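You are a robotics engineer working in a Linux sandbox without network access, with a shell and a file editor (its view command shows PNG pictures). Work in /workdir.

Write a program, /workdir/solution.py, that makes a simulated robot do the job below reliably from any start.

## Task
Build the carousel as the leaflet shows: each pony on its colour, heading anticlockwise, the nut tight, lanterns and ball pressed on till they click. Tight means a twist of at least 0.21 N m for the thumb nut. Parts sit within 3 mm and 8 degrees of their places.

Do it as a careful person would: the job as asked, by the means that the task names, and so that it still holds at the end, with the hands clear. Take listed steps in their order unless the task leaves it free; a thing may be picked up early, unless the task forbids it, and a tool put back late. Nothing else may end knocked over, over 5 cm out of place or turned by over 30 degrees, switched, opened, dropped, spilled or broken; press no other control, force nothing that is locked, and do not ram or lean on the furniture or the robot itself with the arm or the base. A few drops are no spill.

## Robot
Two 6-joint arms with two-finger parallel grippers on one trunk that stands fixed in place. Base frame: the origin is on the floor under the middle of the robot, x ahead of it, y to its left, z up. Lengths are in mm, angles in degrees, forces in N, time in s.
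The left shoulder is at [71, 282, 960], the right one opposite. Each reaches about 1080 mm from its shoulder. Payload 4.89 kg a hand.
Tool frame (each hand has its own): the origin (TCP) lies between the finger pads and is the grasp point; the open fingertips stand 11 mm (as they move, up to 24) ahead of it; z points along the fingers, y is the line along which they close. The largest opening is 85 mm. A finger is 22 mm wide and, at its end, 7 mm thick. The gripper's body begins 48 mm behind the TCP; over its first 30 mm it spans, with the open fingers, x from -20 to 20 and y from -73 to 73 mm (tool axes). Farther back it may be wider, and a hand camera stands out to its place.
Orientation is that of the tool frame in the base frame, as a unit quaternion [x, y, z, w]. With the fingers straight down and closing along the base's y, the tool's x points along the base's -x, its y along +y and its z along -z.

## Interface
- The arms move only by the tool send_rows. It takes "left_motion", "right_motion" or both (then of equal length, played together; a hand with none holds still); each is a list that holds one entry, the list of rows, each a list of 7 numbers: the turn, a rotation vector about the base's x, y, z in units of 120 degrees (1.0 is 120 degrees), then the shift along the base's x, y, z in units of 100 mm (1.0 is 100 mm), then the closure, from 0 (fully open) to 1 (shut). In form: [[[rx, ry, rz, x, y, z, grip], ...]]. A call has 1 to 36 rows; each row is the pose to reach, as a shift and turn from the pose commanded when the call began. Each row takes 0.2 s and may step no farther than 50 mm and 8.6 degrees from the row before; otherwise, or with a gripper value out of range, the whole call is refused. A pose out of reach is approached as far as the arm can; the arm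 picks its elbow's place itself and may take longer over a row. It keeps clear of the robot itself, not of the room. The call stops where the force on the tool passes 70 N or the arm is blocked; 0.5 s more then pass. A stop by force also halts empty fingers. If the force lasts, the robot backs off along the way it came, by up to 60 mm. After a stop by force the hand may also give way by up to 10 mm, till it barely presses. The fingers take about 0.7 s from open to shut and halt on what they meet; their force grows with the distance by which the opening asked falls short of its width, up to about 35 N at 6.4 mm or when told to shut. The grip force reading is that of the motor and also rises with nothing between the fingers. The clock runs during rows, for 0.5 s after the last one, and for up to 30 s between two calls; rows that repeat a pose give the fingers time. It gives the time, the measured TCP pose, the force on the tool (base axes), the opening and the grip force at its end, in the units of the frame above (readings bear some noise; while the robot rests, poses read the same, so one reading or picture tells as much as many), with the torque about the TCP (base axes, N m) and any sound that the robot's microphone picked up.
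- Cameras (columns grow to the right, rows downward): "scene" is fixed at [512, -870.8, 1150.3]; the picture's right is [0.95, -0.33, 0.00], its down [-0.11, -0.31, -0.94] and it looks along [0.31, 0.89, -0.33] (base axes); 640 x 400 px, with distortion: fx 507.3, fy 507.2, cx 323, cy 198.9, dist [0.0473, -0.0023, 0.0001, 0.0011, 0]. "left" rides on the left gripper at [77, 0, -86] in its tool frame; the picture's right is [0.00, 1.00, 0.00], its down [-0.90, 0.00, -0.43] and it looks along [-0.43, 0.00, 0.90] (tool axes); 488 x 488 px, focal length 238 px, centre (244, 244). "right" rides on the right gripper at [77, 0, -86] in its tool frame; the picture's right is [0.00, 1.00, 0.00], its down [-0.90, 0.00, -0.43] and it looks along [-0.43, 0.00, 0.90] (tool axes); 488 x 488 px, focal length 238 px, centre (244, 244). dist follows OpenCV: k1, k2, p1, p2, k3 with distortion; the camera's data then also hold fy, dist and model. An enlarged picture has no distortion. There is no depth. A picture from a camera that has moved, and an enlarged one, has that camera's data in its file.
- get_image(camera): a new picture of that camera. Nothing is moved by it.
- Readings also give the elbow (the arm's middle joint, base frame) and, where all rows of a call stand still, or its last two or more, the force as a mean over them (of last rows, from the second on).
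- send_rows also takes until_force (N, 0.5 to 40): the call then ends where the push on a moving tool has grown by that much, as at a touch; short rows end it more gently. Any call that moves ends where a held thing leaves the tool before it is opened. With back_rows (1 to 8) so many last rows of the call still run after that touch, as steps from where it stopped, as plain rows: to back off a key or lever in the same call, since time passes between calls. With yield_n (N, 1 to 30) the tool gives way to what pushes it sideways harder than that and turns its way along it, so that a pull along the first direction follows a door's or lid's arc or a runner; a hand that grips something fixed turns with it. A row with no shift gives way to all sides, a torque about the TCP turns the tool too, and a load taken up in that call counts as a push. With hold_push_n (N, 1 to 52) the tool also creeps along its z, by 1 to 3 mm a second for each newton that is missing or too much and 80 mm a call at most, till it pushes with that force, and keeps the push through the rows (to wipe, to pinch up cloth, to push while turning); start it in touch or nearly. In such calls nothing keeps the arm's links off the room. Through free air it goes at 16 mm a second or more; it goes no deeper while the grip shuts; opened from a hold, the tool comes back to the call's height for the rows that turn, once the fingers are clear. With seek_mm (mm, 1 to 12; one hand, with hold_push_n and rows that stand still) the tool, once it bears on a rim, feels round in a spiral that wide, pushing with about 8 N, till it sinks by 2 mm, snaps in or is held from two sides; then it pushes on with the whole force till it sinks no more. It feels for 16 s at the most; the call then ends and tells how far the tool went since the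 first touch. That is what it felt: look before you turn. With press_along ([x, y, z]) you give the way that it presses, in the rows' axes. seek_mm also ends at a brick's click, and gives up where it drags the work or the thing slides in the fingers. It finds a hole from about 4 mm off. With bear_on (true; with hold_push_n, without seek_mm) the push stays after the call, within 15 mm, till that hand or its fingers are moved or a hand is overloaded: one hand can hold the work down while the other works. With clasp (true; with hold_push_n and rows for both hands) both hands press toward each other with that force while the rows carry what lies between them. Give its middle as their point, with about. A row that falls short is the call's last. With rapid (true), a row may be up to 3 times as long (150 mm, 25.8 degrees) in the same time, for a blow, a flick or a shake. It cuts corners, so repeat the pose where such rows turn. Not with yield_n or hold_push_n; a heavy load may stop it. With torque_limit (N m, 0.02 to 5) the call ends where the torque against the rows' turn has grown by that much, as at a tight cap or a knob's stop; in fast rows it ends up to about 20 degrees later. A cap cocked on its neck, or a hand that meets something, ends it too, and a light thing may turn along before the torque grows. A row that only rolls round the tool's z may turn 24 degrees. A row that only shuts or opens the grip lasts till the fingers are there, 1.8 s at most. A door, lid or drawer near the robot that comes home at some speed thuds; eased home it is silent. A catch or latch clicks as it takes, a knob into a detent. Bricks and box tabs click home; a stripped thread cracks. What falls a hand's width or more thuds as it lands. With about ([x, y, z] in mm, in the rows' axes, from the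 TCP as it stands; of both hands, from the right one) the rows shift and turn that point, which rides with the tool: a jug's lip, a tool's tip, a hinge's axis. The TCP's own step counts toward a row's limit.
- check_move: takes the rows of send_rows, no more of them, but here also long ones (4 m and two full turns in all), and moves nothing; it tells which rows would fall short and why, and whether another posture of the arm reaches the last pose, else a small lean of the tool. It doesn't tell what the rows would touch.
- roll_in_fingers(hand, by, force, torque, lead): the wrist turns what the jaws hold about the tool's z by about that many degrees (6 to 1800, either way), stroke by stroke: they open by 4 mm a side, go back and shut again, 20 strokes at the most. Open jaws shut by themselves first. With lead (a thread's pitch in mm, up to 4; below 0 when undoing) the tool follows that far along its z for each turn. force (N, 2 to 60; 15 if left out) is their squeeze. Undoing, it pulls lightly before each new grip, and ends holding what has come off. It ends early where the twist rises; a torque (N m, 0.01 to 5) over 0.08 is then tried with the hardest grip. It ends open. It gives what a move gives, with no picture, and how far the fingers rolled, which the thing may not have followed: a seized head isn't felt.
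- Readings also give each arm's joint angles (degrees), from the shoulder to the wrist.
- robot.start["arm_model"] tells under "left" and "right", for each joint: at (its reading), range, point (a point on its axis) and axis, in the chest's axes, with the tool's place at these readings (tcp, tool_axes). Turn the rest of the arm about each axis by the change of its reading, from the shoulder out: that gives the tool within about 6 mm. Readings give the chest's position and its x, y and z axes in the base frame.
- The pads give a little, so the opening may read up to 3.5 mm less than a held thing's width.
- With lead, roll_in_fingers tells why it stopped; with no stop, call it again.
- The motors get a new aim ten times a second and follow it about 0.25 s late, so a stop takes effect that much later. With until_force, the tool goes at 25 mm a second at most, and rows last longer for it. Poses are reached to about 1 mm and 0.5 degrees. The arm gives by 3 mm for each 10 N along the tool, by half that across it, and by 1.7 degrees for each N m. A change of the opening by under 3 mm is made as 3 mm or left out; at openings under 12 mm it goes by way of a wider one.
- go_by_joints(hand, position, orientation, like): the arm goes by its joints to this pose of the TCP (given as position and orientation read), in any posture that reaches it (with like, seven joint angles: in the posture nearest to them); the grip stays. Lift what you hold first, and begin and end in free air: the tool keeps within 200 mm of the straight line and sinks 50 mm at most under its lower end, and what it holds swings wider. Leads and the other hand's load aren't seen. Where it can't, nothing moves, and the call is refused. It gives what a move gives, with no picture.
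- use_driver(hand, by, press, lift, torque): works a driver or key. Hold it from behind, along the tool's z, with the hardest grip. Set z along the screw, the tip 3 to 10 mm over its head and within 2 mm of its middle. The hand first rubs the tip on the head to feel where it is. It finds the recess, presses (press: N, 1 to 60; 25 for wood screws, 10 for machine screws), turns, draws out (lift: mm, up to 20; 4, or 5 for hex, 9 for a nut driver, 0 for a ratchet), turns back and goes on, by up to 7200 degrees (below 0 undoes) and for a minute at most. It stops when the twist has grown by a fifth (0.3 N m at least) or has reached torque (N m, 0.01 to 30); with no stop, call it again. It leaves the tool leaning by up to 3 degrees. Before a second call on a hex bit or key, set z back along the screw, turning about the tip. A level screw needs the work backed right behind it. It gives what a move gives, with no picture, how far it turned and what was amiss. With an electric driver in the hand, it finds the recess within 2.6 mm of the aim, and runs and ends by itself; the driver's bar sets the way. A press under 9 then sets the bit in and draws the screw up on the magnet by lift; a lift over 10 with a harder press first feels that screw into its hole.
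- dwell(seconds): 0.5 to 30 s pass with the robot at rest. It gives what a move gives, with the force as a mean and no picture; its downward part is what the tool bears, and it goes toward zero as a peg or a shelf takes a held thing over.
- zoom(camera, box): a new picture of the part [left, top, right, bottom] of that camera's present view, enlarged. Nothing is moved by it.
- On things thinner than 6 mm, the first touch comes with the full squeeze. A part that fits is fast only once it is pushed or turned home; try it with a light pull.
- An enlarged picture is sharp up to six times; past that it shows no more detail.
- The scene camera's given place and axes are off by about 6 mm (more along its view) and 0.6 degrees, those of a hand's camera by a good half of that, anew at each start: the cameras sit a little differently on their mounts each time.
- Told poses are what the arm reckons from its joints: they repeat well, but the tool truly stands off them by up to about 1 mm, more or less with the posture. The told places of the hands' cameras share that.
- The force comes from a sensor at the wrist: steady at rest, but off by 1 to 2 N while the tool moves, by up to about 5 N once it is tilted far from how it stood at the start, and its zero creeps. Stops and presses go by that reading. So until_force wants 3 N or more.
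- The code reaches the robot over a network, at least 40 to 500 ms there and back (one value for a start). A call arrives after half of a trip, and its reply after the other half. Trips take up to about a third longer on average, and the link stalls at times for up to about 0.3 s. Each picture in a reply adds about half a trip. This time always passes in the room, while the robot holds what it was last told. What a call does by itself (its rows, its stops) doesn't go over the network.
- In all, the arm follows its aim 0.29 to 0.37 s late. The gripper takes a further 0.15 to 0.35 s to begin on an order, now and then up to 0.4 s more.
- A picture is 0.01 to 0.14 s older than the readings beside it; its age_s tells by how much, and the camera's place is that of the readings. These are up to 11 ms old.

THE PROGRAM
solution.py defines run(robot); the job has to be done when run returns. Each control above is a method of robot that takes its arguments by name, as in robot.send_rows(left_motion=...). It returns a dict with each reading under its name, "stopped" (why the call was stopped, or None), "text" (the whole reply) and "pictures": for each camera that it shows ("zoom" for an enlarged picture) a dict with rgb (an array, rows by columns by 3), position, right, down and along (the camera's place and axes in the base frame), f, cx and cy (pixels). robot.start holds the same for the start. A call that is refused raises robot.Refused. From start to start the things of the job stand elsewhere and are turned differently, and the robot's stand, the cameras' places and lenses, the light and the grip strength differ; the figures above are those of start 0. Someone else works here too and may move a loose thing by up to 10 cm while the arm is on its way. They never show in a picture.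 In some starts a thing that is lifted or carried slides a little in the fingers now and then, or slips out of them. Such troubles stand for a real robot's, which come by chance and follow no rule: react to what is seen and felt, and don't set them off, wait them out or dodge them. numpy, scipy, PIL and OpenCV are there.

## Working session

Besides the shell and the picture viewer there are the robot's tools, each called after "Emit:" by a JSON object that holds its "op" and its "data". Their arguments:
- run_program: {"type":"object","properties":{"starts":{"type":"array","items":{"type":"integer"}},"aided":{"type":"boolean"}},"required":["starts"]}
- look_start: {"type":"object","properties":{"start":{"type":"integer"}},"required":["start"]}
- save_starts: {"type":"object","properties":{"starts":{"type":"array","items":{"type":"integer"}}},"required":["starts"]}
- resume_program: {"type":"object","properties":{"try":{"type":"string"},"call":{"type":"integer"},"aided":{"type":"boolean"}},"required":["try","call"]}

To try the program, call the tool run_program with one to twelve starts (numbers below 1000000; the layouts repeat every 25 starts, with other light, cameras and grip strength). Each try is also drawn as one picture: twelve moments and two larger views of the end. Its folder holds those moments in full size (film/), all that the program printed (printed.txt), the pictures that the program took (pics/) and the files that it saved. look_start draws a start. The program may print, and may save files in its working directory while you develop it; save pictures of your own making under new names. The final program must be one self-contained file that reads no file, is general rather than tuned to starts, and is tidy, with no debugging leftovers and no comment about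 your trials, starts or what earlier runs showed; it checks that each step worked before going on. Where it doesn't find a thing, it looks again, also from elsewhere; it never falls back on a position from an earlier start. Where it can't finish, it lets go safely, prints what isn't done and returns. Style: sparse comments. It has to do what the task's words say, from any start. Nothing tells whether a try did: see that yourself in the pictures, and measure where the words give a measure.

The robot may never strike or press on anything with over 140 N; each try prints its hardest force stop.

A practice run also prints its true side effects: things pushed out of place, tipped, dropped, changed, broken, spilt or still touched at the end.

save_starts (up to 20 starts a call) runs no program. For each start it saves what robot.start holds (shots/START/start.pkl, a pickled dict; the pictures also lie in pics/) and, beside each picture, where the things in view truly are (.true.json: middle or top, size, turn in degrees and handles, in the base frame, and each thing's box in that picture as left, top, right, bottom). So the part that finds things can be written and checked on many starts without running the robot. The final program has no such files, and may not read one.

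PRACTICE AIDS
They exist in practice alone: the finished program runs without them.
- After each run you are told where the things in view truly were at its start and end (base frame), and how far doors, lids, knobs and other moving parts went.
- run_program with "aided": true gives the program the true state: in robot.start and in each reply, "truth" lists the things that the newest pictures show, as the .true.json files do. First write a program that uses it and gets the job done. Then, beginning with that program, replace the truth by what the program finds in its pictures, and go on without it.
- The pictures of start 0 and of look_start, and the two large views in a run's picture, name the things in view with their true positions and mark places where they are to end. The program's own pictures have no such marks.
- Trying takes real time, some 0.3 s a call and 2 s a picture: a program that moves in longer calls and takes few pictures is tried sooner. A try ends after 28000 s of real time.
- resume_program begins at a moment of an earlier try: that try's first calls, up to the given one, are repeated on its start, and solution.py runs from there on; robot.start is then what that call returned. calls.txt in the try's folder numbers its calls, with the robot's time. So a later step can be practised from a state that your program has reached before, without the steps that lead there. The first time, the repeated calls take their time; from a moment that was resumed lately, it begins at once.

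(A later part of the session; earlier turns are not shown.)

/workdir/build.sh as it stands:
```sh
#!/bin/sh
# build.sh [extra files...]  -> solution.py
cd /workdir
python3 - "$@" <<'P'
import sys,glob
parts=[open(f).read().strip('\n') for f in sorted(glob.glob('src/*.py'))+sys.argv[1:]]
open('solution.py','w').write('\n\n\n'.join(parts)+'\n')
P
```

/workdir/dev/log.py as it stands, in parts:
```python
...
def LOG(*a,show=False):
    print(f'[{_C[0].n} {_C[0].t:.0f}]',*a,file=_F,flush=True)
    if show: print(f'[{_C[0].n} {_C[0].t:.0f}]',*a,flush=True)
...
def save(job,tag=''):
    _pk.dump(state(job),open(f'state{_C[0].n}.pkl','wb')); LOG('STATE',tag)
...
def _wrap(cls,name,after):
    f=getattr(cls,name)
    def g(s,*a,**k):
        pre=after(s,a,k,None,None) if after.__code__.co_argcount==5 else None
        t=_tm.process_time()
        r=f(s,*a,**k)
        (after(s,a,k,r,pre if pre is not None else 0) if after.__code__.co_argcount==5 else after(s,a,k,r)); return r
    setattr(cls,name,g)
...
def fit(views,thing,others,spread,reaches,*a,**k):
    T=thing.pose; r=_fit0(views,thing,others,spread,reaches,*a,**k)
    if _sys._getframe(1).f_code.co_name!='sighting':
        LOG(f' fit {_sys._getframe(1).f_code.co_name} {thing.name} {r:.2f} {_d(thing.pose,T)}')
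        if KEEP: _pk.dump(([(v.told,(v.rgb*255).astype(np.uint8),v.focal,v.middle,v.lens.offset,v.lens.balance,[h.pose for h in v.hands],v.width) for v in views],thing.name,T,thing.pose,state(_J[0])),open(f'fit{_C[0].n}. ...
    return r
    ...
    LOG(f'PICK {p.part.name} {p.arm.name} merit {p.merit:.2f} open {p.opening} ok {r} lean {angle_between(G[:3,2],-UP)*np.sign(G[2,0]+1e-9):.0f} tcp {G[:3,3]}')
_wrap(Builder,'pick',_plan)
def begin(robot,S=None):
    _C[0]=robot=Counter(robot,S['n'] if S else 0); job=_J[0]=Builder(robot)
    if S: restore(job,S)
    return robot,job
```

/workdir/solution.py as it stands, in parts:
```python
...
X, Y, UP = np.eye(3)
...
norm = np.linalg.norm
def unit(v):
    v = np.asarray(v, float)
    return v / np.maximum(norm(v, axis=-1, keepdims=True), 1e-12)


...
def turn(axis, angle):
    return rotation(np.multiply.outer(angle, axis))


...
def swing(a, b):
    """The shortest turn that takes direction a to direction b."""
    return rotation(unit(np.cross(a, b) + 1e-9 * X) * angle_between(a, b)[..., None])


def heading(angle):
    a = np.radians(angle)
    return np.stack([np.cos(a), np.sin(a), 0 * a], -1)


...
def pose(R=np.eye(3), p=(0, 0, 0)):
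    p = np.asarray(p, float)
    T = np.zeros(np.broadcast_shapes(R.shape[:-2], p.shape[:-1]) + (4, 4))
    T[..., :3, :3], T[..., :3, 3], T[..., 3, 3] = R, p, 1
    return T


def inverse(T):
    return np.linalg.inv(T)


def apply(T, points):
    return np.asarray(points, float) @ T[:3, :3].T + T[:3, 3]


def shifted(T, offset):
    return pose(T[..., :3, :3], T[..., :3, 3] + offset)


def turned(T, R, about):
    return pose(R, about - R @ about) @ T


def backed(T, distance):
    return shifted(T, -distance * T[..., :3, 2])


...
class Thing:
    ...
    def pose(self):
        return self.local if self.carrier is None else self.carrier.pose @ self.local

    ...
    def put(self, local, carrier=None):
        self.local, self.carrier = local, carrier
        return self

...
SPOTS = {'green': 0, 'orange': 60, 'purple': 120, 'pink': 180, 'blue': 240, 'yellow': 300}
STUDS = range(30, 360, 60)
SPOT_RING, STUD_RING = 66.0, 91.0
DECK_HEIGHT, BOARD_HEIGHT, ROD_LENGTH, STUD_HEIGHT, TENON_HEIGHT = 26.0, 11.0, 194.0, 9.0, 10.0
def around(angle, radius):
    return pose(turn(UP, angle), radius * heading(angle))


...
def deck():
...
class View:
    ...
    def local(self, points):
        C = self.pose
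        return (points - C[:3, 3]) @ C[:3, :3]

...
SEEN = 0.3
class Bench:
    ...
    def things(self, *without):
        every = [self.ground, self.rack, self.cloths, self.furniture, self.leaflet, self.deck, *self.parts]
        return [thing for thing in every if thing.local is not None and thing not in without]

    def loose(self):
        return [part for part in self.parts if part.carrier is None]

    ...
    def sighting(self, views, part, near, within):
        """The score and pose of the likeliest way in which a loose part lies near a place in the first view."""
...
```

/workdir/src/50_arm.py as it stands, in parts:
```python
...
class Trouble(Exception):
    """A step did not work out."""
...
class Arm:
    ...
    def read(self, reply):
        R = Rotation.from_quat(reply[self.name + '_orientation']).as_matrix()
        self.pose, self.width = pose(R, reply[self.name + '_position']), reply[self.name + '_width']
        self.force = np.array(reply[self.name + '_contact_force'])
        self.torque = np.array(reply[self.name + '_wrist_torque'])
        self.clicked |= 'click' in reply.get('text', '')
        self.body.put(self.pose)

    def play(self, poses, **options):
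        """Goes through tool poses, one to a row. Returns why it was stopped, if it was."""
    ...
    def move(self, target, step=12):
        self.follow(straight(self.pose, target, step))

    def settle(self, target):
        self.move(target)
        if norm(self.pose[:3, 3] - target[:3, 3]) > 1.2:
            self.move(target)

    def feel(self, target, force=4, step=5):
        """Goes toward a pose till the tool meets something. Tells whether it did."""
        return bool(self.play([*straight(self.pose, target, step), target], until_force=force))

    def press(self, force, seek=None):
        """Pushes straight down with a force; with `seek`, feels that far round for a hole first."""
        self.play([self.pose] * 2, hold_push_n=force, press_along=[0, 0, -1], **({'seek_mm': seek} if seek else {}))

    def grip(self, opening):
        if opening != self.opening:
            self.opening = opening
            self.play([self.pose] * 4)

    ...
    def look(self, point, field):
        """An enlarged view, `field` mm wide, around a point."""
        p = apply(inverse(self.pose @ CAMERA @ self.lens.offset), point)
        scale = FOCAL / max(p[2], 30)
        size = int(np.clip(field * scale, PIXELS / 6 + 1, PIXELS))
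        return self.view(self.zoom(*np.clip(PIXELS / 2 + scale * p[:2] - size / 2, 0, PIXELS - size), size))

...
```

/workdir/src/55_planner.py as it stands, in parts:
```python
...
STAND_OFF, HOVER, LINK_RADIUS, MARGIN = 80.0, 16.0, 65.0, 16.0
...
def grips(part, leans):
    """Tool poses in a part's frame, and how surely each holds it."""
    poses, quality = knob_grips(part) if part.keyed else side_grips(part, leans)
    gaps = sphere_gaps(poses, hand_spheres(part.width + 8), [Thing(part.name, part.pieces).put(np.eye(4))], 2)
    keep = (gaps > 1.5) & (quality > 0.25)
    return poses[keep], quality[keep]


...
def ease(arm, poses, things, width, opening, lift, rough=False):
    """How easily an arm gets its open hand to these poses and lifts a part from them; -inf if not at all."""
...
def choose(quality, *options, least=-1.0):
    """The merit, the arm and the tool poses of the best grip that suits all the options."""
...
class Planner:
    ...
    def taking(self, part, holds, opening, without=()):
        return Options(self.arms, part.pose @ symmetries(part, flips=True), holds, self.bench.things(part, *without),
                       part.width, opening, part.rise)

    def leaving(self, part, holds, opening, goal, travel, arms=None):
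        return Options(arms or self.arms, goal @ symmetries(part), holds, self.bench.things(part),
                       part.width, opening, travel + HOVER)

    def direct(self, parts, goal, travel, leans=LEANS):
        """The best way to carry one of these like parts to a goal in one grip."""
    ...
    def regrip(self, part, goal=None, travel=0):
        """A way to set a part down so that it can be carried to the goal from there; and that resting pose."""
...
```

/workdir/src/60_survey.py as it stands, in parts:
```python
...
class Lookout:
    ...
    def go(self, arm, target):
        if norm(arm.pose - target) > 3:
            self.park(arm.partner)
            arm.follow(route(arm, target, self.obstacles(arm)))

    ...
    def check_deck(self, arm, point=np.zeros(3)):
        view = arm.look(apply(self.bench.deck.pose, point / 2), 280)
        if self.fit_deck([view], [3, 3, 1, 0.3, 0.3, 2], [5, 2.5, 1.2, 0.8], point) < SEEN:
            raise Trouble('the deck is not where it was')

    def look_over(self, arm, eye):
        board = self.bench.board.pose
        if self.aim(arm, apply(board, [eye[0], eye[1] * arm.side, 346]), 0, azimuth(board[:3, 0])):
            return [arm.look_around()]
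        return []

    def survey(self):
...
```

```bash
cd /workdir && cat runs/017_start1/log.txt | cut -c1-220; cat runs/016_start1/log.txt | cut -c1-220 | tail -30; sed -n 60,110p runs/014_start1/log.txt | cut -c1-200
```

```text
[176 320]  fit look_in_hand lantern 0.53 [-0.1 -0.1  0.3] [0.1 0.3 0. ]
[178 326]   l play 21  at [709.1  93.6 829.4] err [-0.4  0.3  0.6] f [-1.7  0.6 -0.4] w 15.1 
[179 326]  fit look_in_hand lantern 0.45 [-0.2  0.2  0.8] [ 0.1 -0.3 -0. ]
[180 326]  fit fit_deck carousel 0.61 [ 1.3 -1.1  0. ] [0.4 0.1 0.2]
[180 326] STATE hover
[181 328]   l play 4  at [711.1  91.3 815.7] err [ 0.1 -0.4 -0.5] f [-1.3  0.5 -0.6] w 15.1 
[182 330]   l play 11 {'until_force': 4} at [711.5  91.5 812.6] err [ 0.5 -0.2 11.4] f [-1.5  0.7  0.3] w 15.1 stopped in row 5 (left hand): the force on the tool changed by as much as was asked; the c
[183 334]    !! the left tool went since the first touch: [2.0, -0.4, -9.4] / heard: snap
[183 334]   l play 2 {'hold_push_n': 8, 'press_along': [0, 0, -1], 'seek_mm': 5} at [713.1  90.8 802.9] err [ 1.6 -0.7 -9.7] f [-1.7  0.5 -0.4] w 15.1 stopped in row 2 (left hand): it sank and bears again, or is held fro
[184 335]   l play 2 {'hold_push_n': 12, 'press_along': [0, 0, -1]} at [712.9  90.9 802.6] err [-0.2  0.1 -0.3] f [-2.6  1.  15.3] w 15.1 
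[185 336]   l play 2 {'hold_push_n': 16, 'press_along': [0, 0, -1]} at [712.8  90.9 802.5] err [-0.1  0.  -0.1] f [-2.2  1.4 17.6] w 15.1 
[186 337]   l play 2 {'hold_push_n': 20, 'press_along': [0, 0, -1]} at [712.8  90.9 802.5] err [0. 0. 0.] f [-2.3  1.3 19.1] w 15.1 
[187 338]   l play 2 {'hold_push_n': 25, 'press_along': [0, 0, -1]} at [712.9  91.3 802.4] err [ 0.1  0.4 -0.1] f [-2.4  1.2 23.4] w 15.1 
[188 339]   l play 2 {'hold_push_n': 30, 'press_along': [0, 0, -1]} at [712.9  91.3 802.1] err [ 0.   0.  -0.3] f [-2.5  1.6 29.8] w 15.1 
[189 340]   l play 2 {'hold_push_n': 35, 'press_along': [0, 0, -1]} at [713.1  91.2 801.7] err [ 0.2 -0.1 -0.4] f [-2.7  1.6 33.6] w 15.1 
[190 340]  fit look_in_hand lantern 0.35 [-0.3 -0.2  0.7] [ 0.1 -0.   0. ]
[190 340]  fit look_in_hand lantern 0.36 [-0.5 -0.1  1.3] [ 1.3  4.2 -0.1]
[190 340]  fit look_in_hand lantern 0.36 [-3.2  0.6 -2.3] [ 0.3  1.  -0.1]
[190 340]  fit look_in_hand lantern 0.37 [ 3.9 -1.3  2.9] [ -3.2 -10.7   0.1]
[190 340]  fit look_in_hand lantern 0.39 [-3.5  0.7 -3.3] [2.  5.3 0.1]
[190 340]  fit look_in_hand lantern 0.13 [1.3 0.  0.8] [ 0.6  0.5 -0.3]
[190 340]  fit look_in_hand lantern 0.17 [-1.6  1.6 -4.2] [ 1.1  5.8 -0.3]
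[191 343]   l play 7  at [713.4  91.2 802. ] err [ 0.3  0.  -8.1] f [-2.5  1.5 17.6] w 15.1 
[192 345]   l play 4  at [713.3  91.1 802. ] err [-0.1 -0.1  0. ] f [-1.4  0.7 -0.4] w 30.1 
[193 348]   l play 8  at [645.2 109.9 830.3] err [ 0.6  0.1 -8.2] f [-1.2  0.9 -0.5] w 30.1 
[194 348]  fit run lantern 0.73 [ 2.2 -0.8 -0.8] [ 0.2 -0.8 -0. ]
[176 320]  fit look_in_hand lantern 0.52 [-0.3  0.  -1.2] [0.3 1.4 0.2]
[177 326]   l play 20  at [708.5  87.4 828.2] err [-0.8 -0.  -0.3] f [-1.5  0.2 -0.3] w 15.1 
[178 326]  fit look_in_hand lantern 0.35 [1.5 0.2 1. ] [ 0.3 -2.2  0.1]
[178 326]  fit look_in_hand lantern 0.16 [-1.6  0.2 -2.3] [ 0.2  1.6 -0.1]
[178 326]  fit look_in_hand lantern 0.20 [4.7 0.3 0.6] [ 0.4 -4.4 -0. ]
[178 326]  fit look_in_hand lantern 0.34 [-1.8  0.1 -2.2] [ 0.2 12.6 -0.1]
[178 326]  fit look_in_hand lantern 0.17 [ 0.6 -0.3 -2. ] [-0.5 -8.5  0.4]
[178 326]  fit look_in_hand lantern 0.17 [-0.2  1.2 -2.1] [-0.1  2.7  0. ]
[179 326]  fit fit_deck carousel 0.67 [ 1.3 -1.  -0.3] [0.3 0.2 0.2]
[179 326] STATE hover
[180 327]   l play 3  at [710.7  86.6 816.9] err [0.7 0.5 0.5] f [-1.8  0.4  0.2] w 15.1 
[181 329]   l play 12 {'until_force': 4} at [709.7  86.4 813. ] err [-0.3  0.3 11.6] f [-1.1  0.1  0.3] w 15.1 stopped in row 6 (left hand): the force on the tool changed by as much as was asked; the c
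[182 330]   l play 2 {'hold_push_n': 6, 'press_along': [0, 0, -1]} at [709.5  86.4 812.7] err [-0.2  0.  -0.3] f [-2.1  0.6  8.1] w 15.1 
[183 331]   l play 2 {'hold_push_n': 10, 'press_along': [0, 0, -1]} at [709.4  86.4 812.7] err [-0.1  0.   0. ] f [-1.6  1.1  9.8] w 15.1 
[184 332]   l play 2 {'hold_push_n': 15, 'press_along': [0, 0, -1]} at [709.4  86.5 812.6] err [ 0.   0.1 -0.1] f [-3.9  0.1 13. ] w 15.1 
[185 334]   l play 2 {'hold_push_n': 20, 'press_along': [0, 0, -1]} at [709.5  86.3 812.5] err [ 0.1 -0.2 -0.1] f [-4.8  3.3 19. ] w 15.1 
[186 335]   l play 2 {'hold_push_n': 25, 'press_along': [0, 0, -1]} at [709.4  86.3 812.3] err [-0.1  0.  -0.2] f [-6.7  3.1 25.3] w 15.1 
[187 336]   l play 2 {'hold_push_n': 30, 'press_along': [0, 0, -1]} at [709.2  86.3 812. ] err [-0.2  0.  -0.3] f [-4.3  1.  29.2] w 15.1 
[188 337]   l play 2 {'hold_push_n': 35, 'press_along': [0, 0, -1]} at [708.7  86.2 811.5] err [-0.5 -0.1 -0.5] f [-6.3  3.8 33.1] w 15.1 
[189 338]   l play 2 {'hold_push_n': 40, 'press_along': [0, 0, -1]} at [708.4  86.  809.8] err [-0.3 -0.2 -1.7] f [-7.3  3.9 36.4] w 15.1 
[190 338]  fit look_in_hand lantern 0.41 [ 0.9 -0.1  2.1] [ 0.4 -2.2  0.1]
[190 338]  fit look_in_hand lantern 0.15 [ 1.   0.9 -1.1] [0.  0.1 0. ]
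[190 338]  fit look_in_hand lantern 0.24 [4.4 0.  2.4] [-0.5  2.6  0.1]
[190 338]  fit look_in_hand lantern 0.41 [ 1.5  0.  -0.6] [0.3 6.6 0. ]
[190 338]  fit look_in_hand lantern 0.14 [-1.1 -0.6 -1.2] [-0.8  4.5  0.6]
[190 338]  fit look_in_hand lantern 0.21 [ 6.4  0.4 -0.2] [ 0.1 -5.2  0.2]
[191 340]   l play 4  at [709.9  85.6 797.7] err [  1.5  -0.4 -12.1] f [-5.1  0.3 12.9] w 30.8 
[192 342]   l play 8  at [641.6  87.3 832.6] err [ 0.6  0.7 -5.8] f [-1.   0.4 -0.5] w 30.4 
[193 342]  fit run lantern 0.08 [-0.   1.1  1.4] [0.6 0.8 0. ]
[87 153]   r play 4  at [800.1  34.  810.1] err [-0.1  0.   0. ] f [-0.5  0.8  0.2] w 49.7 
[88 156]   r play 8  at [748.1   3.1 861.3] err [ 0.7 -0.1 -0.5] f [-0.4  0.8 -0.4] w 49.7 
[88 156] STATE teal drum
[89 162]   l play 4  at [ 449.9  440.3 1070.3] err [0.  0.1 0. ] f [ 0.1 -0.5  0.2] w 50.0 
[90 166]   r play 18  at [ 449.6 -439.4 1070.1] err [-0.4  0.6  0.1] f [ 0.   0.1 -0.5] w 49.7 
[91 171]   l play 18  at [548.6 -61.4 834.5] err [-0.2 -0.3 -0.3] f [-1.   1.6 -0.4] w 50.0 
[92 171]  sighting white drum 0.91 (array([599.7, -93.6, 755.9]), array([-0., -0.,  1.]))
[92 171]  fit look_again white drum 0.91 [-0.6  1.6 -0.3] [-0.5  0.8  0. ]
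[93 172]   l play 4  at [566.3 -69.8 812.8] err [0.5 0.3 0.2] f [-1.   0.9  0.5] w 50.0 
[94 174]   l play 5  at [580.1 -79.8 792.9] err [ 0.   0.2 -0.3] f [-1.4  1.2 -0.1] w 50.0 
[95 176]   l play 6 {'until_force': 5} at [593.  -89.4 775.8] err [-0.2 -0.2  0.4] f [-0.9  0.4  0.1] w 50.0 
[96 178]   l play 4  at [592.8 -89.4 775.7] err [-0.2  0.  -0.1] f [-0.9  0.6 -0.5] w 36.0 
[97 180]   l play 5  at [592.9 -89.7 789.6] err [ 0.1 -0.3 -0.1] f [-1.   0.6 -0.6] w 36.0 
[98 180]  fit look_in_hand white drum 0.78 [ 0.2  0.1 -0. ] [-0.1  0.   0. ]
[98 180] PICK white drum left merit 3.33 open 50 ok True lean -42 tcp [-6.8  3.7 33.6]
[99 184]   l play 19  at [ 801.7   41.8 1021.1] err [0.1 0.6 0. ] f [-1.4  0.4 -0.2] w 36.0 
[100 184]  fit look_in_hand white drum 0.55 [ 0.1  0.1 -0. ] [0.1 0.1 0.1]
[101 184]  fit fit_deck carousel 0.84 [-0.3  2.8 -0.1] [ 0.1  0.4 -0.6]
[102 186]   l play 4  at [ 801.9   43.3 1009.1] err [-0.5 -0.5  0.1] f [-1.6  0.4  0. ] w 36.0 
[103 188]   l play 9 {'until_force': 5} at [ 802.6   43.9 1006.9] err [0.2 0.1 8.9] f [-1.1  0.9  0.6] w 36.0 stopped in row 6 (left hand): the force on the tool changed by as much as was asked; the c
[104 189]   l play 3  at [ 803.2   43.2 1010.9] err [ 0.6 -0.7  0. ] f [-1.4  0.4 -0.9] w 36.0 
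[105 190]   l play 3  at [ 803.8   43.8 1008.8] err [-0.4 -0.  -0.2] f [-1.2  0.4 -0.4] w 36.0 
[106 192]   l play 9 {'until_force': 5} at [ 803.9   43.7 1006.8] err [-0.3 -0.1  8.8] f [-0.3  0.2  0.7] w 36.0 stopped in row 5 (left hand): the force on the tool changed by as much as was asked; th
[107 193]   l play 3  at [ 803.8   43.7 1010.7] err [-0.1  0.  -0.1] f [-1.1  0.9 -0.4] w 36.0 
[108 195]   l play 3  at [ 803.1   46.  1008.7] err [-0.2  0.6 -0.3] f [-1.3  0.8 -0.3] w 36.0 
[109 196]   l play 9 {'until_force': 5} at [ 803.3   45.7 1006.8] err [0.  0.3 8.8] f [-1.2  0.5  0.7] w 36.0 stopped in row 5 (left hand): the force on the tool changed by as much as was asked; the c
[110 198]   l play 3  at [ 803.1   45.7 1010.9] err [-0.2  0.   0.1] f [-1.5  0.4 -0.7] w 36.0 
[111 199]   l play 3  at [ 801.8   45.8 1008.6] err [ 0.3  0.4 -0.4] f [-1.3  0.6 -0.2] w 36.0 
[112 201]   l play 9 {'until_force': 5} at [ 801.7   46.  1006.8] err [0.2 0.6 8.8] f [-1.1  0.7  0.3] w 36.0 stopped in row 6 (left hand): the force on the tool changed by as much as was asked; the c
[113 202]   l play 3  at [ 802.1   45.2 1010.5] err [ 0.4 -0.8 -0.3] f [-1.4  0.7 -0.7] w 36.0 
[114 203]   l play 3  at [ 800.7   43.7 1009.6] err [ 0.1 -0.1  0.6] f [-1.1  1.1 -0.8] w 36.0 
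[115 206]   l play 9 {'until_force': 5} at [800.7  43.6 997.8] err [ 0.1 -0.2 -0.2] f [-1.2  0.4 -0.1] w 36.0 
[117 213]   l play 32 {'until_force': 10} at [800.8  44.  843.6] err [ 0.1  0.4 -0.5] f [-1.4  0.1 -0.6] w 36.0 
[118 215]   l play 10 {'until_force': 4} at [800.7  43.9 841. ] err [-0.1 -0.1  5.9] f [-0.7  0.4  0.9] w 36.0 stopped in row 7 (left hand): the force on the tool changed by as much as was asked; the 
[119 217]   l play 4  at [800.7  43.9 841. ] err [0. 0. 0.] f [-1.   0.6  0.4] w 49.7 
[120 220]   l play 8  at [748.5  58.1 899.9] err [-0.8 -0.3 -0.6] f [-1.   0.3  0. ] w 49.7 
[120 220] STATE white drum
[121 228]   l play 7  at [605.3  54.3 846.9] err [0.4 0.4 0.6] f [-0.3  0.9  0. ] w 49.7 
[122 228]  sighting purple drum 0.86 (array([659. ,  26.3, 766.6]), array([-0., -0.,  1.]))
[122 228]  fit look_again purple drum 0.86 [ 0.1  1.7 -0.6] [ 0.  -0.3  3.1]
[123 229]   l play 4  at [622.4  45.5 823.3] err [ 0.2 -0.5  0.1] f [-1.3  0.3 -0.2] w 49.7 
[124 231]   l play 5  at [637.2  37.8 803.8] err [-0.4  0.1 -0.1] f [-1.   0.6  0.1] w 49.7 
[125 233]   l play 6 {'until_force': 5} at [651.9  30.3 785.5] err [ 0.1  0.2 -0.6] f [-1.   0.3  0.1] w 49.7 
[126 235]   l play 4  at [651.9  30.3 785.6] err [0.  0.  0.1] f [-1.   0.6  0.3] w 35.6 
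[127 236]   l play 5  at [651.8  30.4 799.6] err [-0.1  0.1  0. ] f [-0.7  0.4 -0.6] w 35.6 
[128 236]  fit look_in_hand purple drum 0.69 [ 0.7 -0.2  0.1] [0.2 0.1 0. ]
[128 236] PICK purple drum left merit 3.33 open 50 ok True lean -42 tcp [-7.3  4.1 32.7]
[129 241]   l play 16  at [ 802.5   44.2 1020.4] err [0.4 0.2 0.3] f [-1.2  0.6  0. ] w 35.6 
[130 241]  fit look_in_hand purple drum 0.78 [ 0.2 -0.  -0.2] [-0.1  0.1 -0.1]
[131 241]  fit fit_deck carousel 0.79 [-1.2  0.4 -0.1] [-0.1  0.1 -0.1]
[132 242]   l play 4  at [ 801.    44.4 1008.6] err [-0.2 -0.4  0.3] f [-1.4 -0.1 -0.2] w 35.6 
```

```bash
cd /workdir && python3 - <<'P'
import re
s=open('src/50_arm.py').read()
s=s.replace("""self.clicked |= 'click' in reply.get('text', '')""","""self.clicked |= any(sound in reply.get('text', '').partition('heard')[2] for sound in ('snap', 'click'))""")
s=s.replace('''    def grip(self, opening):''','''    def ease_off(self):
        for _ in range(4):
            if self.force[2] > 3:
                self.play([shifted(self.pose, 0.4 * self.force[2] * UP)] * 3)

    def grip(self, opening):''')
open('src/50_arm.py','w').write(s)
P
cat > src/70_handling.py <<'E'
# ---------------------------------------------------------------- picking up and putting down

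def nearest_match(part, T, old):
    """Of the poses in which a part looks the same as at T, the one nearest to an old pose."""
    if part.keyed:
        return T
    if part.reversible and T[:3, 2] @ old[:3, 2] < 0:
        T = T @ pose(turn(X, 180), part.height * UP)
    return pose(swing(old[:3, 2], T[:3, 2]) @ old[:3, :3], T[:3, 3])


class Handler(Lookout):
    def __init__(self, robot):
        super().__init__(robot)
        self.planner = Planner(self.bench, self.arms)

    def look_again(self, arm, part):
        """Measures a loose part anew from where the arm stands."""
        bench, before = self.bench, part.pose
        view = arm.look(part.middle, 2 * part.radius + 50)
        score, T = bench.sighting([view], part, part.middle, 18)
        floor = apply(before, part.points)[:, 2].min(), 1.0
        close = fit([view], part, bench.things(part), [4, 4, 4, 4, 4, 8], [4, 2.5, 1.5, 1], floor=floor, least=0.5)
        if close > 0.9 * max(score, SEEN):
            T = part.pose
        elif score < SEEN:
            part.put(before)
            raise Trouble(f'the {part.name} is not where it was')
        part.put(T if part is bench.canopy else nearest_match(part, T, before))

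    def look_in_hand(self, arm):
        """Measures how the held part sits in the fingers."""
        part = arm.held
        if abs(arm.width - part.width) > 4:
            raise Trouble(f'the {part.name} is not in the fingers')
        view, held, others = arm.look(part.middle, 2 * part.radius + 25), part.pose, self.bench.things(part)
        axes, pivot = arm.pose[:3, :3], apply(arm.pose, [0, 0, 15])
        best = fit([view], part, others, [0.8, 1, 0.8, 1, 2.5, 1], [3, 1.5, 1, 0.7], axes), part.pose
        for slide, twist in (0, 0), (7, 0), (0, 18), (0, -18), (0, 40), (0, -40):
            if best[0] < 0.45:
                part.put(shifted(turned(held, turn(axes[:, 1], twist), pivot), slide * unit(axes[:, 2] - UP)))
                score = fit([view], part, others, [4, 1.5, 4, 2, 8, 2], [4, 2.5, 1.5, 1, 0.7], axes)
                best = max(best, (score - 0.05, part.pose), key=lambda result: result[0])
        part.put(inverse(arm.pose) @ (best[1] if best[0] > SEEN else held), arm)

    def pick(self, plan):
        """Returns False, with the part left alone, if a close look shows that the plan does not suit."""
        arm, part, target = plan.arm, plan.part, plan.pick
        arm.grip(plan.opening)
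        for _ in range(3):
            self.go(arm, backed(target, STAND_OFF))
            before = part.pose
            self.look_again(arm, part)
            target = nearest_match(part, part.pose, before) @ inverse(before) @ target
            others = self.bench.things(part)
            if np.isinf(ease(arm, shifted(target, UP)[None], others, part.width, plan.opening, part.rise)):
                return False
            if norm(backed(target, STAND_OFF)[:3, 3] - arm.pose[:3, 3]) < 15:
                break
        arm.move(backed(target, 50), 16)
        arm.settle(backed(target, 24))
        if arm.feel(target, 5):
            if norm(arm.pose[:3, 3] - target[:3, 3]) > 4:
                arm.move(backed(arm.pose, STAND_OFF))
                raise Trouble(f'something is in the way of the {part.name}')
            arm.move(shifted(arm.pose, 1.2 * UP))
        arm.grip(0)
        held = inverse(arm.pose) @ part.pose
        arm.held = part.put(shifted(held, -apply(held, np.mean(part.band) * UP)[1] * Y), arm)
        arm.move(shifted(arm.pose, part.rise * UP), 7)
        self.look_in_hand(arm)
        return True

    def release(self, arm, opening):
        arm.ease_off()
        part, arm.held = arm.held, None
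        part.put(part.pose)
        arm.grip(opening)
        arm.move(backed(arm.pose, STAND_OFF), 14)

    def placing(self, arm, goal, travel):
        """The goal, turned about its axis as suits the arm and the part that it holds; and the opening to use."""
        part = arm.held
        for opening in part.width + np.array(Planner.SLACKS):
            found = choose([0], self.planner.leaving(part, inverse(part.local)[None], opening, goal, travel, [arm]))
            if found:
                return found[2] @ part.local, opening
        raise Trouble(f'the {part.name} cannot be placed as it is held')

    def set_down(self, arm, rest):
        part = arm.held
        rest, opening = self.placing(arm, rest, 0)
        self.go(arm, shifted(rest, HOVER * UP) @ inverse(part.local))
        self.look_in_hand(arm)
        arm.move(shifted(rest, 5 * UP) @ inverse(part.local))
        arm.feel(shifted(arm.pose, -12 * UP), 3, 1)
        self.release(arm, opening)

    def fetch(self, parts, place, travel):
        """Picks up one of these like parts in a grip that suits its place on the deck. Returns the arm."""
        for _ in range(10):
            plan, rest = self.planner.next_move(parts, self.bench.deck.pose @ place, travel)
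            if self.pick(plan):
                if rest is None:
                    return plan.arm
                self.set_down(plan.arm, rest)
        raise Trouble('no grip was found')
E
cat > src/80_job.py <<'E'
# ---------------------------------------------------------------- building

Step = namedtuple('Step', 'name parts place travel finish')
PROBES = np.vstack([np.zeros(3), 1.8 * heading(np.arange(0, 360, 60.0)), 3.4 * heading(np.arange(30, 390, 30.0))])


class Builder(Handler):
    def steps(self):
        """The leaflet's steps. Within a step, the far side of the deck comes first."""
        bench, level = self.bench, 0
        far = bench.deck.pose[0, :3]

        def on_rod(part, level, finish):
            return Step(part.name, [part], pose(p=level * UP), ROD_LENGTH - level, finish)

        for drum in bench.drums:
            yield on_rod(drum, level, self.lower)
            level += drum.height
        for number, angle in enumerate(sorted(STUDS, key=lambda angle: -far @ heading(angle)), 1):
            yield Step(f'lantern {number}', bench.lanterns, around(angle, STUD_RING), STUD_HEIGHT, self.press_on)
        for part, angle in sorted(zip(bench.ponies, SPOTS.values()), key=lambda pair: -far @ heading(pair[1])):
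            yield Step(part.name, [part], around(angle, SPOT_RING) @ pose(turn(UP, 90.0)), TENON_HEIGHT, self.slot_in)
        for part, finish in (bench.canopy, self.lower), (bench.collar, self.lower), (bench.nut, self.screw_on):
            yield on_rod(part, level, finish)
            level += part.height
        yield on_rod(bench.ball, ROD_LENGTH - 8, self.press_on)

    def over(self, arm, place, height):
        return shifted(self.bench.deck.pose @ place, height * UP) @ inverse(arm.held.local)

    def height(self, arm, place):
        return (arm.held.pose - self.bench.deck.pose @ place)[2, 3]

    def line_up(self, arm, place, height):
        """Holds the part at a height over its place, by sight."""
        bench = self.bench
        for _ in range(3):
            self.go(arm, self.over(arm, place, height))
            self.look_in_hand(arm)
            if arm.held is bench.canopy:
                self.watch_deck(arm.partner)
            else:
                self.check_deck(arm, place[:3, 3] + (height - HOVER) * UP)
            if norm(self.over(arm, place, height)[:3, 3] - arm.pose[:3, 3]) < 4:
                return
        raise Trouble(f'the {arm.held.name} does not line up')

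    def lower(self, arm, place):
        """Lowers the held part to its place, feeling for the hole wherever it catches."""
        for _ in range(5):
            arm.feel(shifted(arm.pose, -(self.height(arm, place) + 3) * UP), 4, 2)
            if self.height(arm, place) > 2.5:
                arm.press(8, seek=5)
            if self.height(arm, place) < 2.5:
                return
        raise Trouble(f'the {arm.held.name} does not go down')

    def slot_in(self, arm, place):
        """A pony would tip if it were dragged, so it is lifted between tries."""
        for aside in PROBES:
            arm.settle(shifted(self.over(arm, place, TENON_HEIGHT + 3), aside))
            arm.feel(shifted(self.over(arm, place, -3), aside), 3, 1.2)
            if self.height(arm, place) < 2.5:
                return
            arm.move(shifted(arm.pose, (TENON_HEIGHT + 4 - self.height(arm, place)) * UP))
            self.look_in_hand(arm)
        raise Trouble(f'the {arm.held.name} does not go on')

    def press_on(self, arm, place):
        arm.clicked = False
        for force in 8, 8, 14, 20, 27, 34:
            arm.press(force, seek=5 if self.height(arm, place) > 6 or force == 8 else None)
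            if arm.clicked:
                return
        raise Trouble(f'the {arm.held.name} does not click')

    def screw_on(self, arm, place):
        raise Trouble('todo')

    def mount(self, arm, step):
        bench, part = self.bench, arm.held
        goal, opening = self.placing(arm, bench.deck.pose @ step.place, step.travel)
        place = inverse(bench.deck.pose) @ goal
        self.line_up(arm, place, step.travel + HOVER)
        arm.settle(self.over(arm, place, step.travel + 4))
        step.finish(arm, place)
        self.release(arm, opening)
        part.put(place, bench.deck)
        if not self.in_place(arm, part):
            raise Trouble(f'the {part.name} is not in its place')

    def in_place(self, arm, part):
        bench, place, goal = self.bench, part.local, part.pose
        view = arm.look(part.middle, 2 * part.radius + 50)
        score = fit([view], part, bench.things(part), [2, 2, 2, 3, 3, 3], [3, 1.5, 1])
        miss = norm(part.middle - apply(goal, part.centre))
        part.put(place, bench.deck)
        return score > SEEN and miss < 5

    def carry_out(self, step):
        arm = self.fetch([part for part in step.parts if part.carrier is None], step.place, step.travel)
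        self.mount(arm, step)
E
git rm -q --cached src/70_job.py 2>/dev/null; mv src/70_job.py dev/old70.py
python3 - <<'P'
s=open('/workdir/src/55_planner.py').read()
s+='''
    def blockers(self, part):
        """The fewest loose parts that stand in the way of a good grip on this one."""
        holds, quality = grips(part, self.ANY_LEANS)
        near = sorted((other for other in self.bench.loose() if other.local is not None and other is not part),
                      key=lambda other: norm(other.middle - part.middle))[:4]
        for count in range(1, len(near) + 1):
            for group in itertools.combinations(near, count):
                if choose(quality, self.taking(part, holds, part.width + self.SLACKS[0], group), least=1.4):
                    return group
        return ()

    def next_move(self, parts, goal, travel):
        """What to pick up next so that one of these parts gets to the goal; and where to set it down first, if so."""
        parts = [part for part in parts if part.local is not None]
        moves = [(self.direct(parts, goal, travel), None)]

        def best():
            return max((move for move in moves if move and move[0]), key=lambda move: move[0].merit, default=None)

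        for part in parts:
            if not best() or best()[0].merit < self.GOOD:
                moves.append(self.regrip(part, goal, travel))
        for part in parts:
            for other in self.blockers(part) if not best() else []:
                moves.append(self.regrip(other))
        if not best():
            raise Trouble(f'the {parts[0].name} cannot be reached')
        return best()
'''
open('/workdir/src/55_planner.py','w').write(s)
s=open('/workdir/src/60_survey.py').read()
s=s.replace('''    def look_over(self''','''    def watch_deck(self, arm):
        """Checks the deck from afar, which is less exact than what is known if it has not moved."""
        known = self.bench.deck.pose
        self.check_deck(arm)
        if norm(self.bench.deck.pose[:3, 3] - known[:3, 3]) < 4:
            self.bench.deck.put(known)

    def look_over(self''')
open('/workdir/src/60_survey.py','w').write(s)
s=open('/workdir/dev/log.py').read()
s=s.replace("_wrap(Builder,'pick',_plan)","_wrap(Handler,'pick',_plan)")
open('/workdir/dev/log.py','w').write(s)
P
cat > dev/e3.py <<'E'
def run(robot):
    robot,job=begin(robot,globals().get('STATE')); b=job.bench
    if b.deck.local is None:
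        job.survey(); save(job,'survey'); LOG([p.name for p in b.parts if p.local is None],b.deck.pose[:3,3],show=True)
    for k,step in enumerate(job.steps()):
        if any(p.carrier is b.deck and norm(p.local[:3,3]-step.place[:3,3])<1 for p in step.parts): continue
        if step.name=='nut': save(job,'before nut'); break
        try: job.carry_out(step)
        except Trouble as e:
            LOG(step.name,'TROUBLE',e,show=True)
            if 'not in its place' not in str(e): save(job,'trouble'); return
        save(job,step.name)
    LOG('end',show=True)
E
./build.sh dev/log.py dev/e3.py && python3 -c "import ast;ast.parse(open('solution.py').read())"
```

```text
(no output)
```

Emit:
{"op": "run_program", "data": {"starts": [1,104,106,109]}}

```text
start 1: the program ran to its end; ended at 703 s after 298 calls; force stops 0; side effects: none; picture: runs/018_start1/film.png
truly, at the start (base frame, mm): carousel deck middle [810.0, 40.0, 861.0], turned -90.0 degrees; pink pony middle [830.0, 330.0, 803.0], turned -90.0 degrees; blue pony middle [895.0, 425.0, 803.0], turned -90.0 degrees; yellow pony middle [830.0, 235.0, 803.0], turned -90.0 degrees; green pony middle [895.0, 235.0, 803.0], turned -90.0 degrees; orange pony middle [830.0, 425.0, 803.0], turned -90.0 degrees; purple pony middle [895.0, 330.0, 803.0], turned -90.0 degrees; teal column drum middle [954.0, -6.0, 760.0], turned -180.0 degrees; white column drum middle [601.0, -95.0, 754.0], turned 18.0 degrees; purple column drum middle [660.0, 25.0, 765.0], turned -73.0 degrees; orange column drum middle [660.0, -72.0, 765.0], turned 93.0 degrees; striped canopy middle [853.0, -261.0, 774.0], turned 88.0 degrees; canopy collar middle [666.0, -329.0, 756.0], turned -83.0 degrees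; toy lantern middle [770.0, 394.0, 759.0], turned -59.0 degrees; toy lantern middle [750.0, 209.0, 759.0], turned -74.0 degrees; toy lantern middle [701.0, 368.0, 759.0], turned 41.0 degrees
truly, at the end (base frame, mm): carousel deck middle [792.0, -34.0, 861.0], turned -90.0 degrees; pink pony middle [830.0, 330.0, 803.0], turned -90.0 degrees; blue pony middle [895.0, 425.0, 803.0], turned -90.0 degrees; yellow pony middle [830.0, 235.0, 803.0], turned -90.0 degrees; green pony middle [895.0, 235.0, 803.0], turned -90.0 degrees; orange pony middle [830.0, 425.0, 803.0], turned -90.0 degrees; purple pony middle [669.0, 141.0, 803.0], turned 0.0 degrees; teal column drum middle [792.0, -33.0, 791.0], turned 169.0 degrees; white column drum middle [791.0, -34.0, 819.0], turned 13.0 degrees; purple column drum middle [791.0, -35.0, 847.0], turned -89.0 degrees; orange column drum middle [792.0, -34.0, 875.0], turned 88.0 degrees; striped canopy middle [853.0, -261.0, 774.0], turned 88.0 degrees; canopy collar middle [666.0, -329.0, 756.0], turned -83.0 degrees; toy lantern middle [670.0, -162.0, 759.0], turned 90.0 degrees; toy lantern middle [791.0, 57.0, 794.0], turned 77.0 degrees; toy lantern middle [792.0, -125.0, 794.0], turned -3.0 degrees
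[67 110] [] [792.1 -30.5 777.5]
[298 703] lantern 5 TROUBLE the lantern cannot be reached

start 104: the program ran to its end; ended at 169 s after 78 calls; force stops 0; side effects: car drum teal is still touched; picture: runs/018_start104/film.png
truly, at the start (base frame, mm): carousel deck middle [860.0, -10.0, 861.0], turned -90.0 degrees; pink pony middle [880.0, 280.0, 803.0], turned -90.0 degrees; blue pony middle [945.0, 375.0, 803.0], turned -90.0 degrees; yellow pony middle [880.0, 185.0, 803.0], turned -90.0 degrees; green pony middle [945.0, 185.0, 803.0], turned -90.0 degrees; orange pony middle [880.0, 375.0, 803.0], turned -90.0 degrees; purple pony middle [945.0, 280.0, 803.0], turned -90.0 degrees; teal column drum middle [656.0, 39.0, 757.0], turned 92.0 degrees; white column drum middle [662.0, -70.0, 754.0], turned -117.0 degrees; purple column drum middle [894.0, -159.0, 765.0], turned -49.0 degrees; orange column drum middle [706.0, -135.0, 765.0], turned 61.0 degrees; striped canopy middle [849.0, -400.0, 774.0], turned 87.0 degrees; canopy collar middle [684.0, -260.0, 752.0], turned 90.0 degrees; toy lantern middle [757.0, 221.0, 759.0], turned 22.0 degrees; toy lantern middle [823.0, 342.0, 759.0], turned 55.0 degrees; toy lantern middle [818.0, 148.0, 759.0], turned -5.0 degrees
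truly, at the end (base frame, mm): carousel deck middle [860.0, -10.0, 861.0], turned -90.0 degrees; pink pony middle [880.0, 280.0, 803.0], turned -90.0 degrees; blue pony middle [945.0, 375.0, 803.0], turned -90.0 degrees; yellow pony middle [880.0, 185.0, 803.0], turned -90.0 degrees; green pony middle [945.0, 185.0, 803.0], turned -90.0 degrees; orange pony middle [880.0, 375.0, 803.0], turned -90.0 degrees; purple pony middle [945.0, 280.0, 803.0], turned -90.0 degrees; teal column drum middle [656.0, 39.0, 771.0], turned 92.0 degrees; white column drum middle [662.0, -70.0, 754.0], turned -117.0 degrees; purple column drum middle [894.0, -159.0, 765.0], turned -49.0 degrees; orange column drum middle [706.0, -135.0, 765.0], turned 61.0 degrees; striped canopy middle [849.0, -400.0, 774.0], turned 87.0 degrees; toy lantern middle [757.0, 221.0, 759.0], turned 19.0 degrees; toy lantern middle [823.0, 342.0, 759.0], turned 55.0 degrees; toy lantern middle [818.0, 148.0, 759.0], turned -5.0 degrees; toy lantern middle [743.0, 385.0, 759.0], turned 52.0 degrees
[67 142] [] [860.2 -10.  777.1]
[78 169] teal drum TROUBLE the teal drum cannot be placed as it is held

start 106: the program ran to its end; ended at 813 s after 321 calls; force stops 0; side effects: none; picture: runs/018_start106/film.png
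truly, at the start (base frame, mm): carousel deck middle [810.0, -60.0, 861.0], turned -90.0 degrees; pink pony middle [830.0, 230.0, 803.0], turned -90.0 degrees; blue pony middle [895.0, 325.0, 803.0], turned -90.0 degrees; yellow pony middle [830.0, 135.0, 803.0], turned -90.0 degrees; green pony middle [895.0, 135.0, 803.0], turned -90.0 degrees; orange pony middle [830.0, 325.0, 803.0], turned -90.0 degrees; purple pony middle [895.0, 230.0, 803.0], turned -90.0 degrees; teal column drum middle [628.0, -188.0, 761.0], turned 61.0 degrees; white column drum middle [624.0, -90.0, 760.0], turned 52.0 degrees; purple column drum middle [952.0, -203.0, 761.0], turned -74.0 degrees; orange column drum middle [626.0, 30.0, 760.0], turned 166.0 degrees; striped canopy middle [883.0, -454.0, 774.0], turned -110.0 degrees; canopy collar middle [701.0, -301.0, 756.0], turned 127.0 degrees; toy lantern middle [679.0, 396.0, 748.0], turned 85.0 degrees; toy lantern middle [786.0, 285.0, 759.0], turned 173.0 degrees; toy lantern middle [776.0, 139.0, 759.0], turned -66.0 degrees
truly, at the end (base frame, mm): carousel deck middle [810.0, -60.0, 861.0], turned -90.0 degrees; pink pony middle [830.0, 230.0, 803.0], turned -90.0 degrees; blue pony middle [895.0, 325.0, 803.0], turned -90.0 degrees; yellow pony middle [830.0, 135.0, 803.0], turned -90.0 degrees; green pony middle [895.0, 135.0, 803.0], turned -90.0 degrees; orange pony middle [830.0, 325.0, 803.0], turned -90.0 degrees; purple pony middle [895.0, 230.0, 803.0], turned -90.0 degrees; teal column drum middle [810.0, -60.0, 791.0], turned 51.0 degrees; white column drum middle [810.0, -61.0, 819.0], turned 61.0 degrees; purple column drum middle [810.0, -60.0, 847.0], turned -55.0 degrees; orange column drum middle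 [810.0, -60.0, 875.0], turned 148.0 degrees; striped canopy middle [883.0, -454.0, 774.0], turned -110.0 degrees; canopy collar middle [701.0, -301.0, 756.0], turned 127.0 degrees; toy lantern middle [810.0, 31.0, 794.0], turned 150.0 degrees; toy lantern middle [889.0, -105.0, 794.0], turned -104.0 degrees; toy lantern middle [671.0, -180.0, 759.0], turned 90.0 degrees
[67 130] [] [809.4 -60.7 777.4]
[321 813] lantern 6 TROUBLE the lantern cannot be reached

start 109: the program ran to its end; ended at 498 s after 202 calls; force stops 0; side effects: none; picture: runs/018_start109/film.png
truly, at the start (base frame, mm): carousel deck middle [766.0, -25.0, 861.0], turned -44.0 degrees; pink pony middle [571.0, 190.0, 803.0], turned -44.0 degrees; blue pony middle [548.0, 303.0, 803.0], turned -44.0 degrees; yellow pony middle [640.0, 124.0, 803.0], turned -44.0 degrees; green pony middle [685.0, 171.0, 803.0], turned -44.0 degrees; orange pony middle [503.0, 256.0, 803.0], turned -44.0 degrees; purple pony middle [616.0, 237.0, 803.0], turned -44.0 degrees; teal column drum middle [809.0, -223.0, 765.0], turned 47.0 degrees; white column drum middle [667.0, -151.0, 765.0], turned -176.0 degrees; purple column drum middle [943.0, -76.0, 765.0], turned -44.0 degrees; orange column drum middle [742.0, -259.0, 760.0], turned -30.0 degrees; striped canopy middle [1048.0, -287.0, 774.0], turned -134.0 degrees; canopy collar middle [862.0, -363.0, 752.0], turned -43.0 degrees; toy lantern middle [491.0, 62.0, 759.0], turned 40.0 degrees; toy lantern middle [427.0, 216.0, 759.0], turned 45.0 degrees; toy lantern middle [581.0, 70.0, 768.0], turned -44.0 degrees
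truly, at the end (base frame, mm): carousel deck middle [767.0, -26.0, 861.0], turned -43.0 degrees; pink pony middle [571.0, 190.0, 803.0], turned -44.0 degrees; blue pony middle [548.0, 303.0, 803.0], turned -44.0 degrees; yellow pony middle [640.0, 124.0, 803.0], turned -44.0 degrees; green pony middle [685.0, 171.0, 803.0], turned -44.0 degrees; orange pony middle [503.0, 256.0, 803.0], turned -44.0 degrees; purple pony middle [616.0, 237.0, 803.0], turned -44.0 degrees; teal column drum middle [768.0, -27.0, 791.0], turned 55.0 degrees; white column drum middle [768.0, -27.0, 819.0], turned -177.0 degrees; purple column drum middle [767.0, -27.0, 847.0], turned -57.0 degrees; orange column drum middle [768.0, -26.0, 875.0], turned -25.0 degrees; striped canopy middle [1048.0, -287.0, 774.0], turned -134.0 degrees; canopy collar middle [862.0, -364.0, 752.0], turned -43.0 degrees; toy lantern middle [834.0, -88.0, 794.0], turned -151.0 degrees; toy lantern middle [429.0, 217.0, 759.0], turned 40.0 degrees; toy lantern middle [854.0, 1.0, 794.0], turned -53.0 degrees
[63 127] [] [766.2 -25.8 777.2]
[202 497] lantern 4 TROUBLE the lantern is not where it was
```

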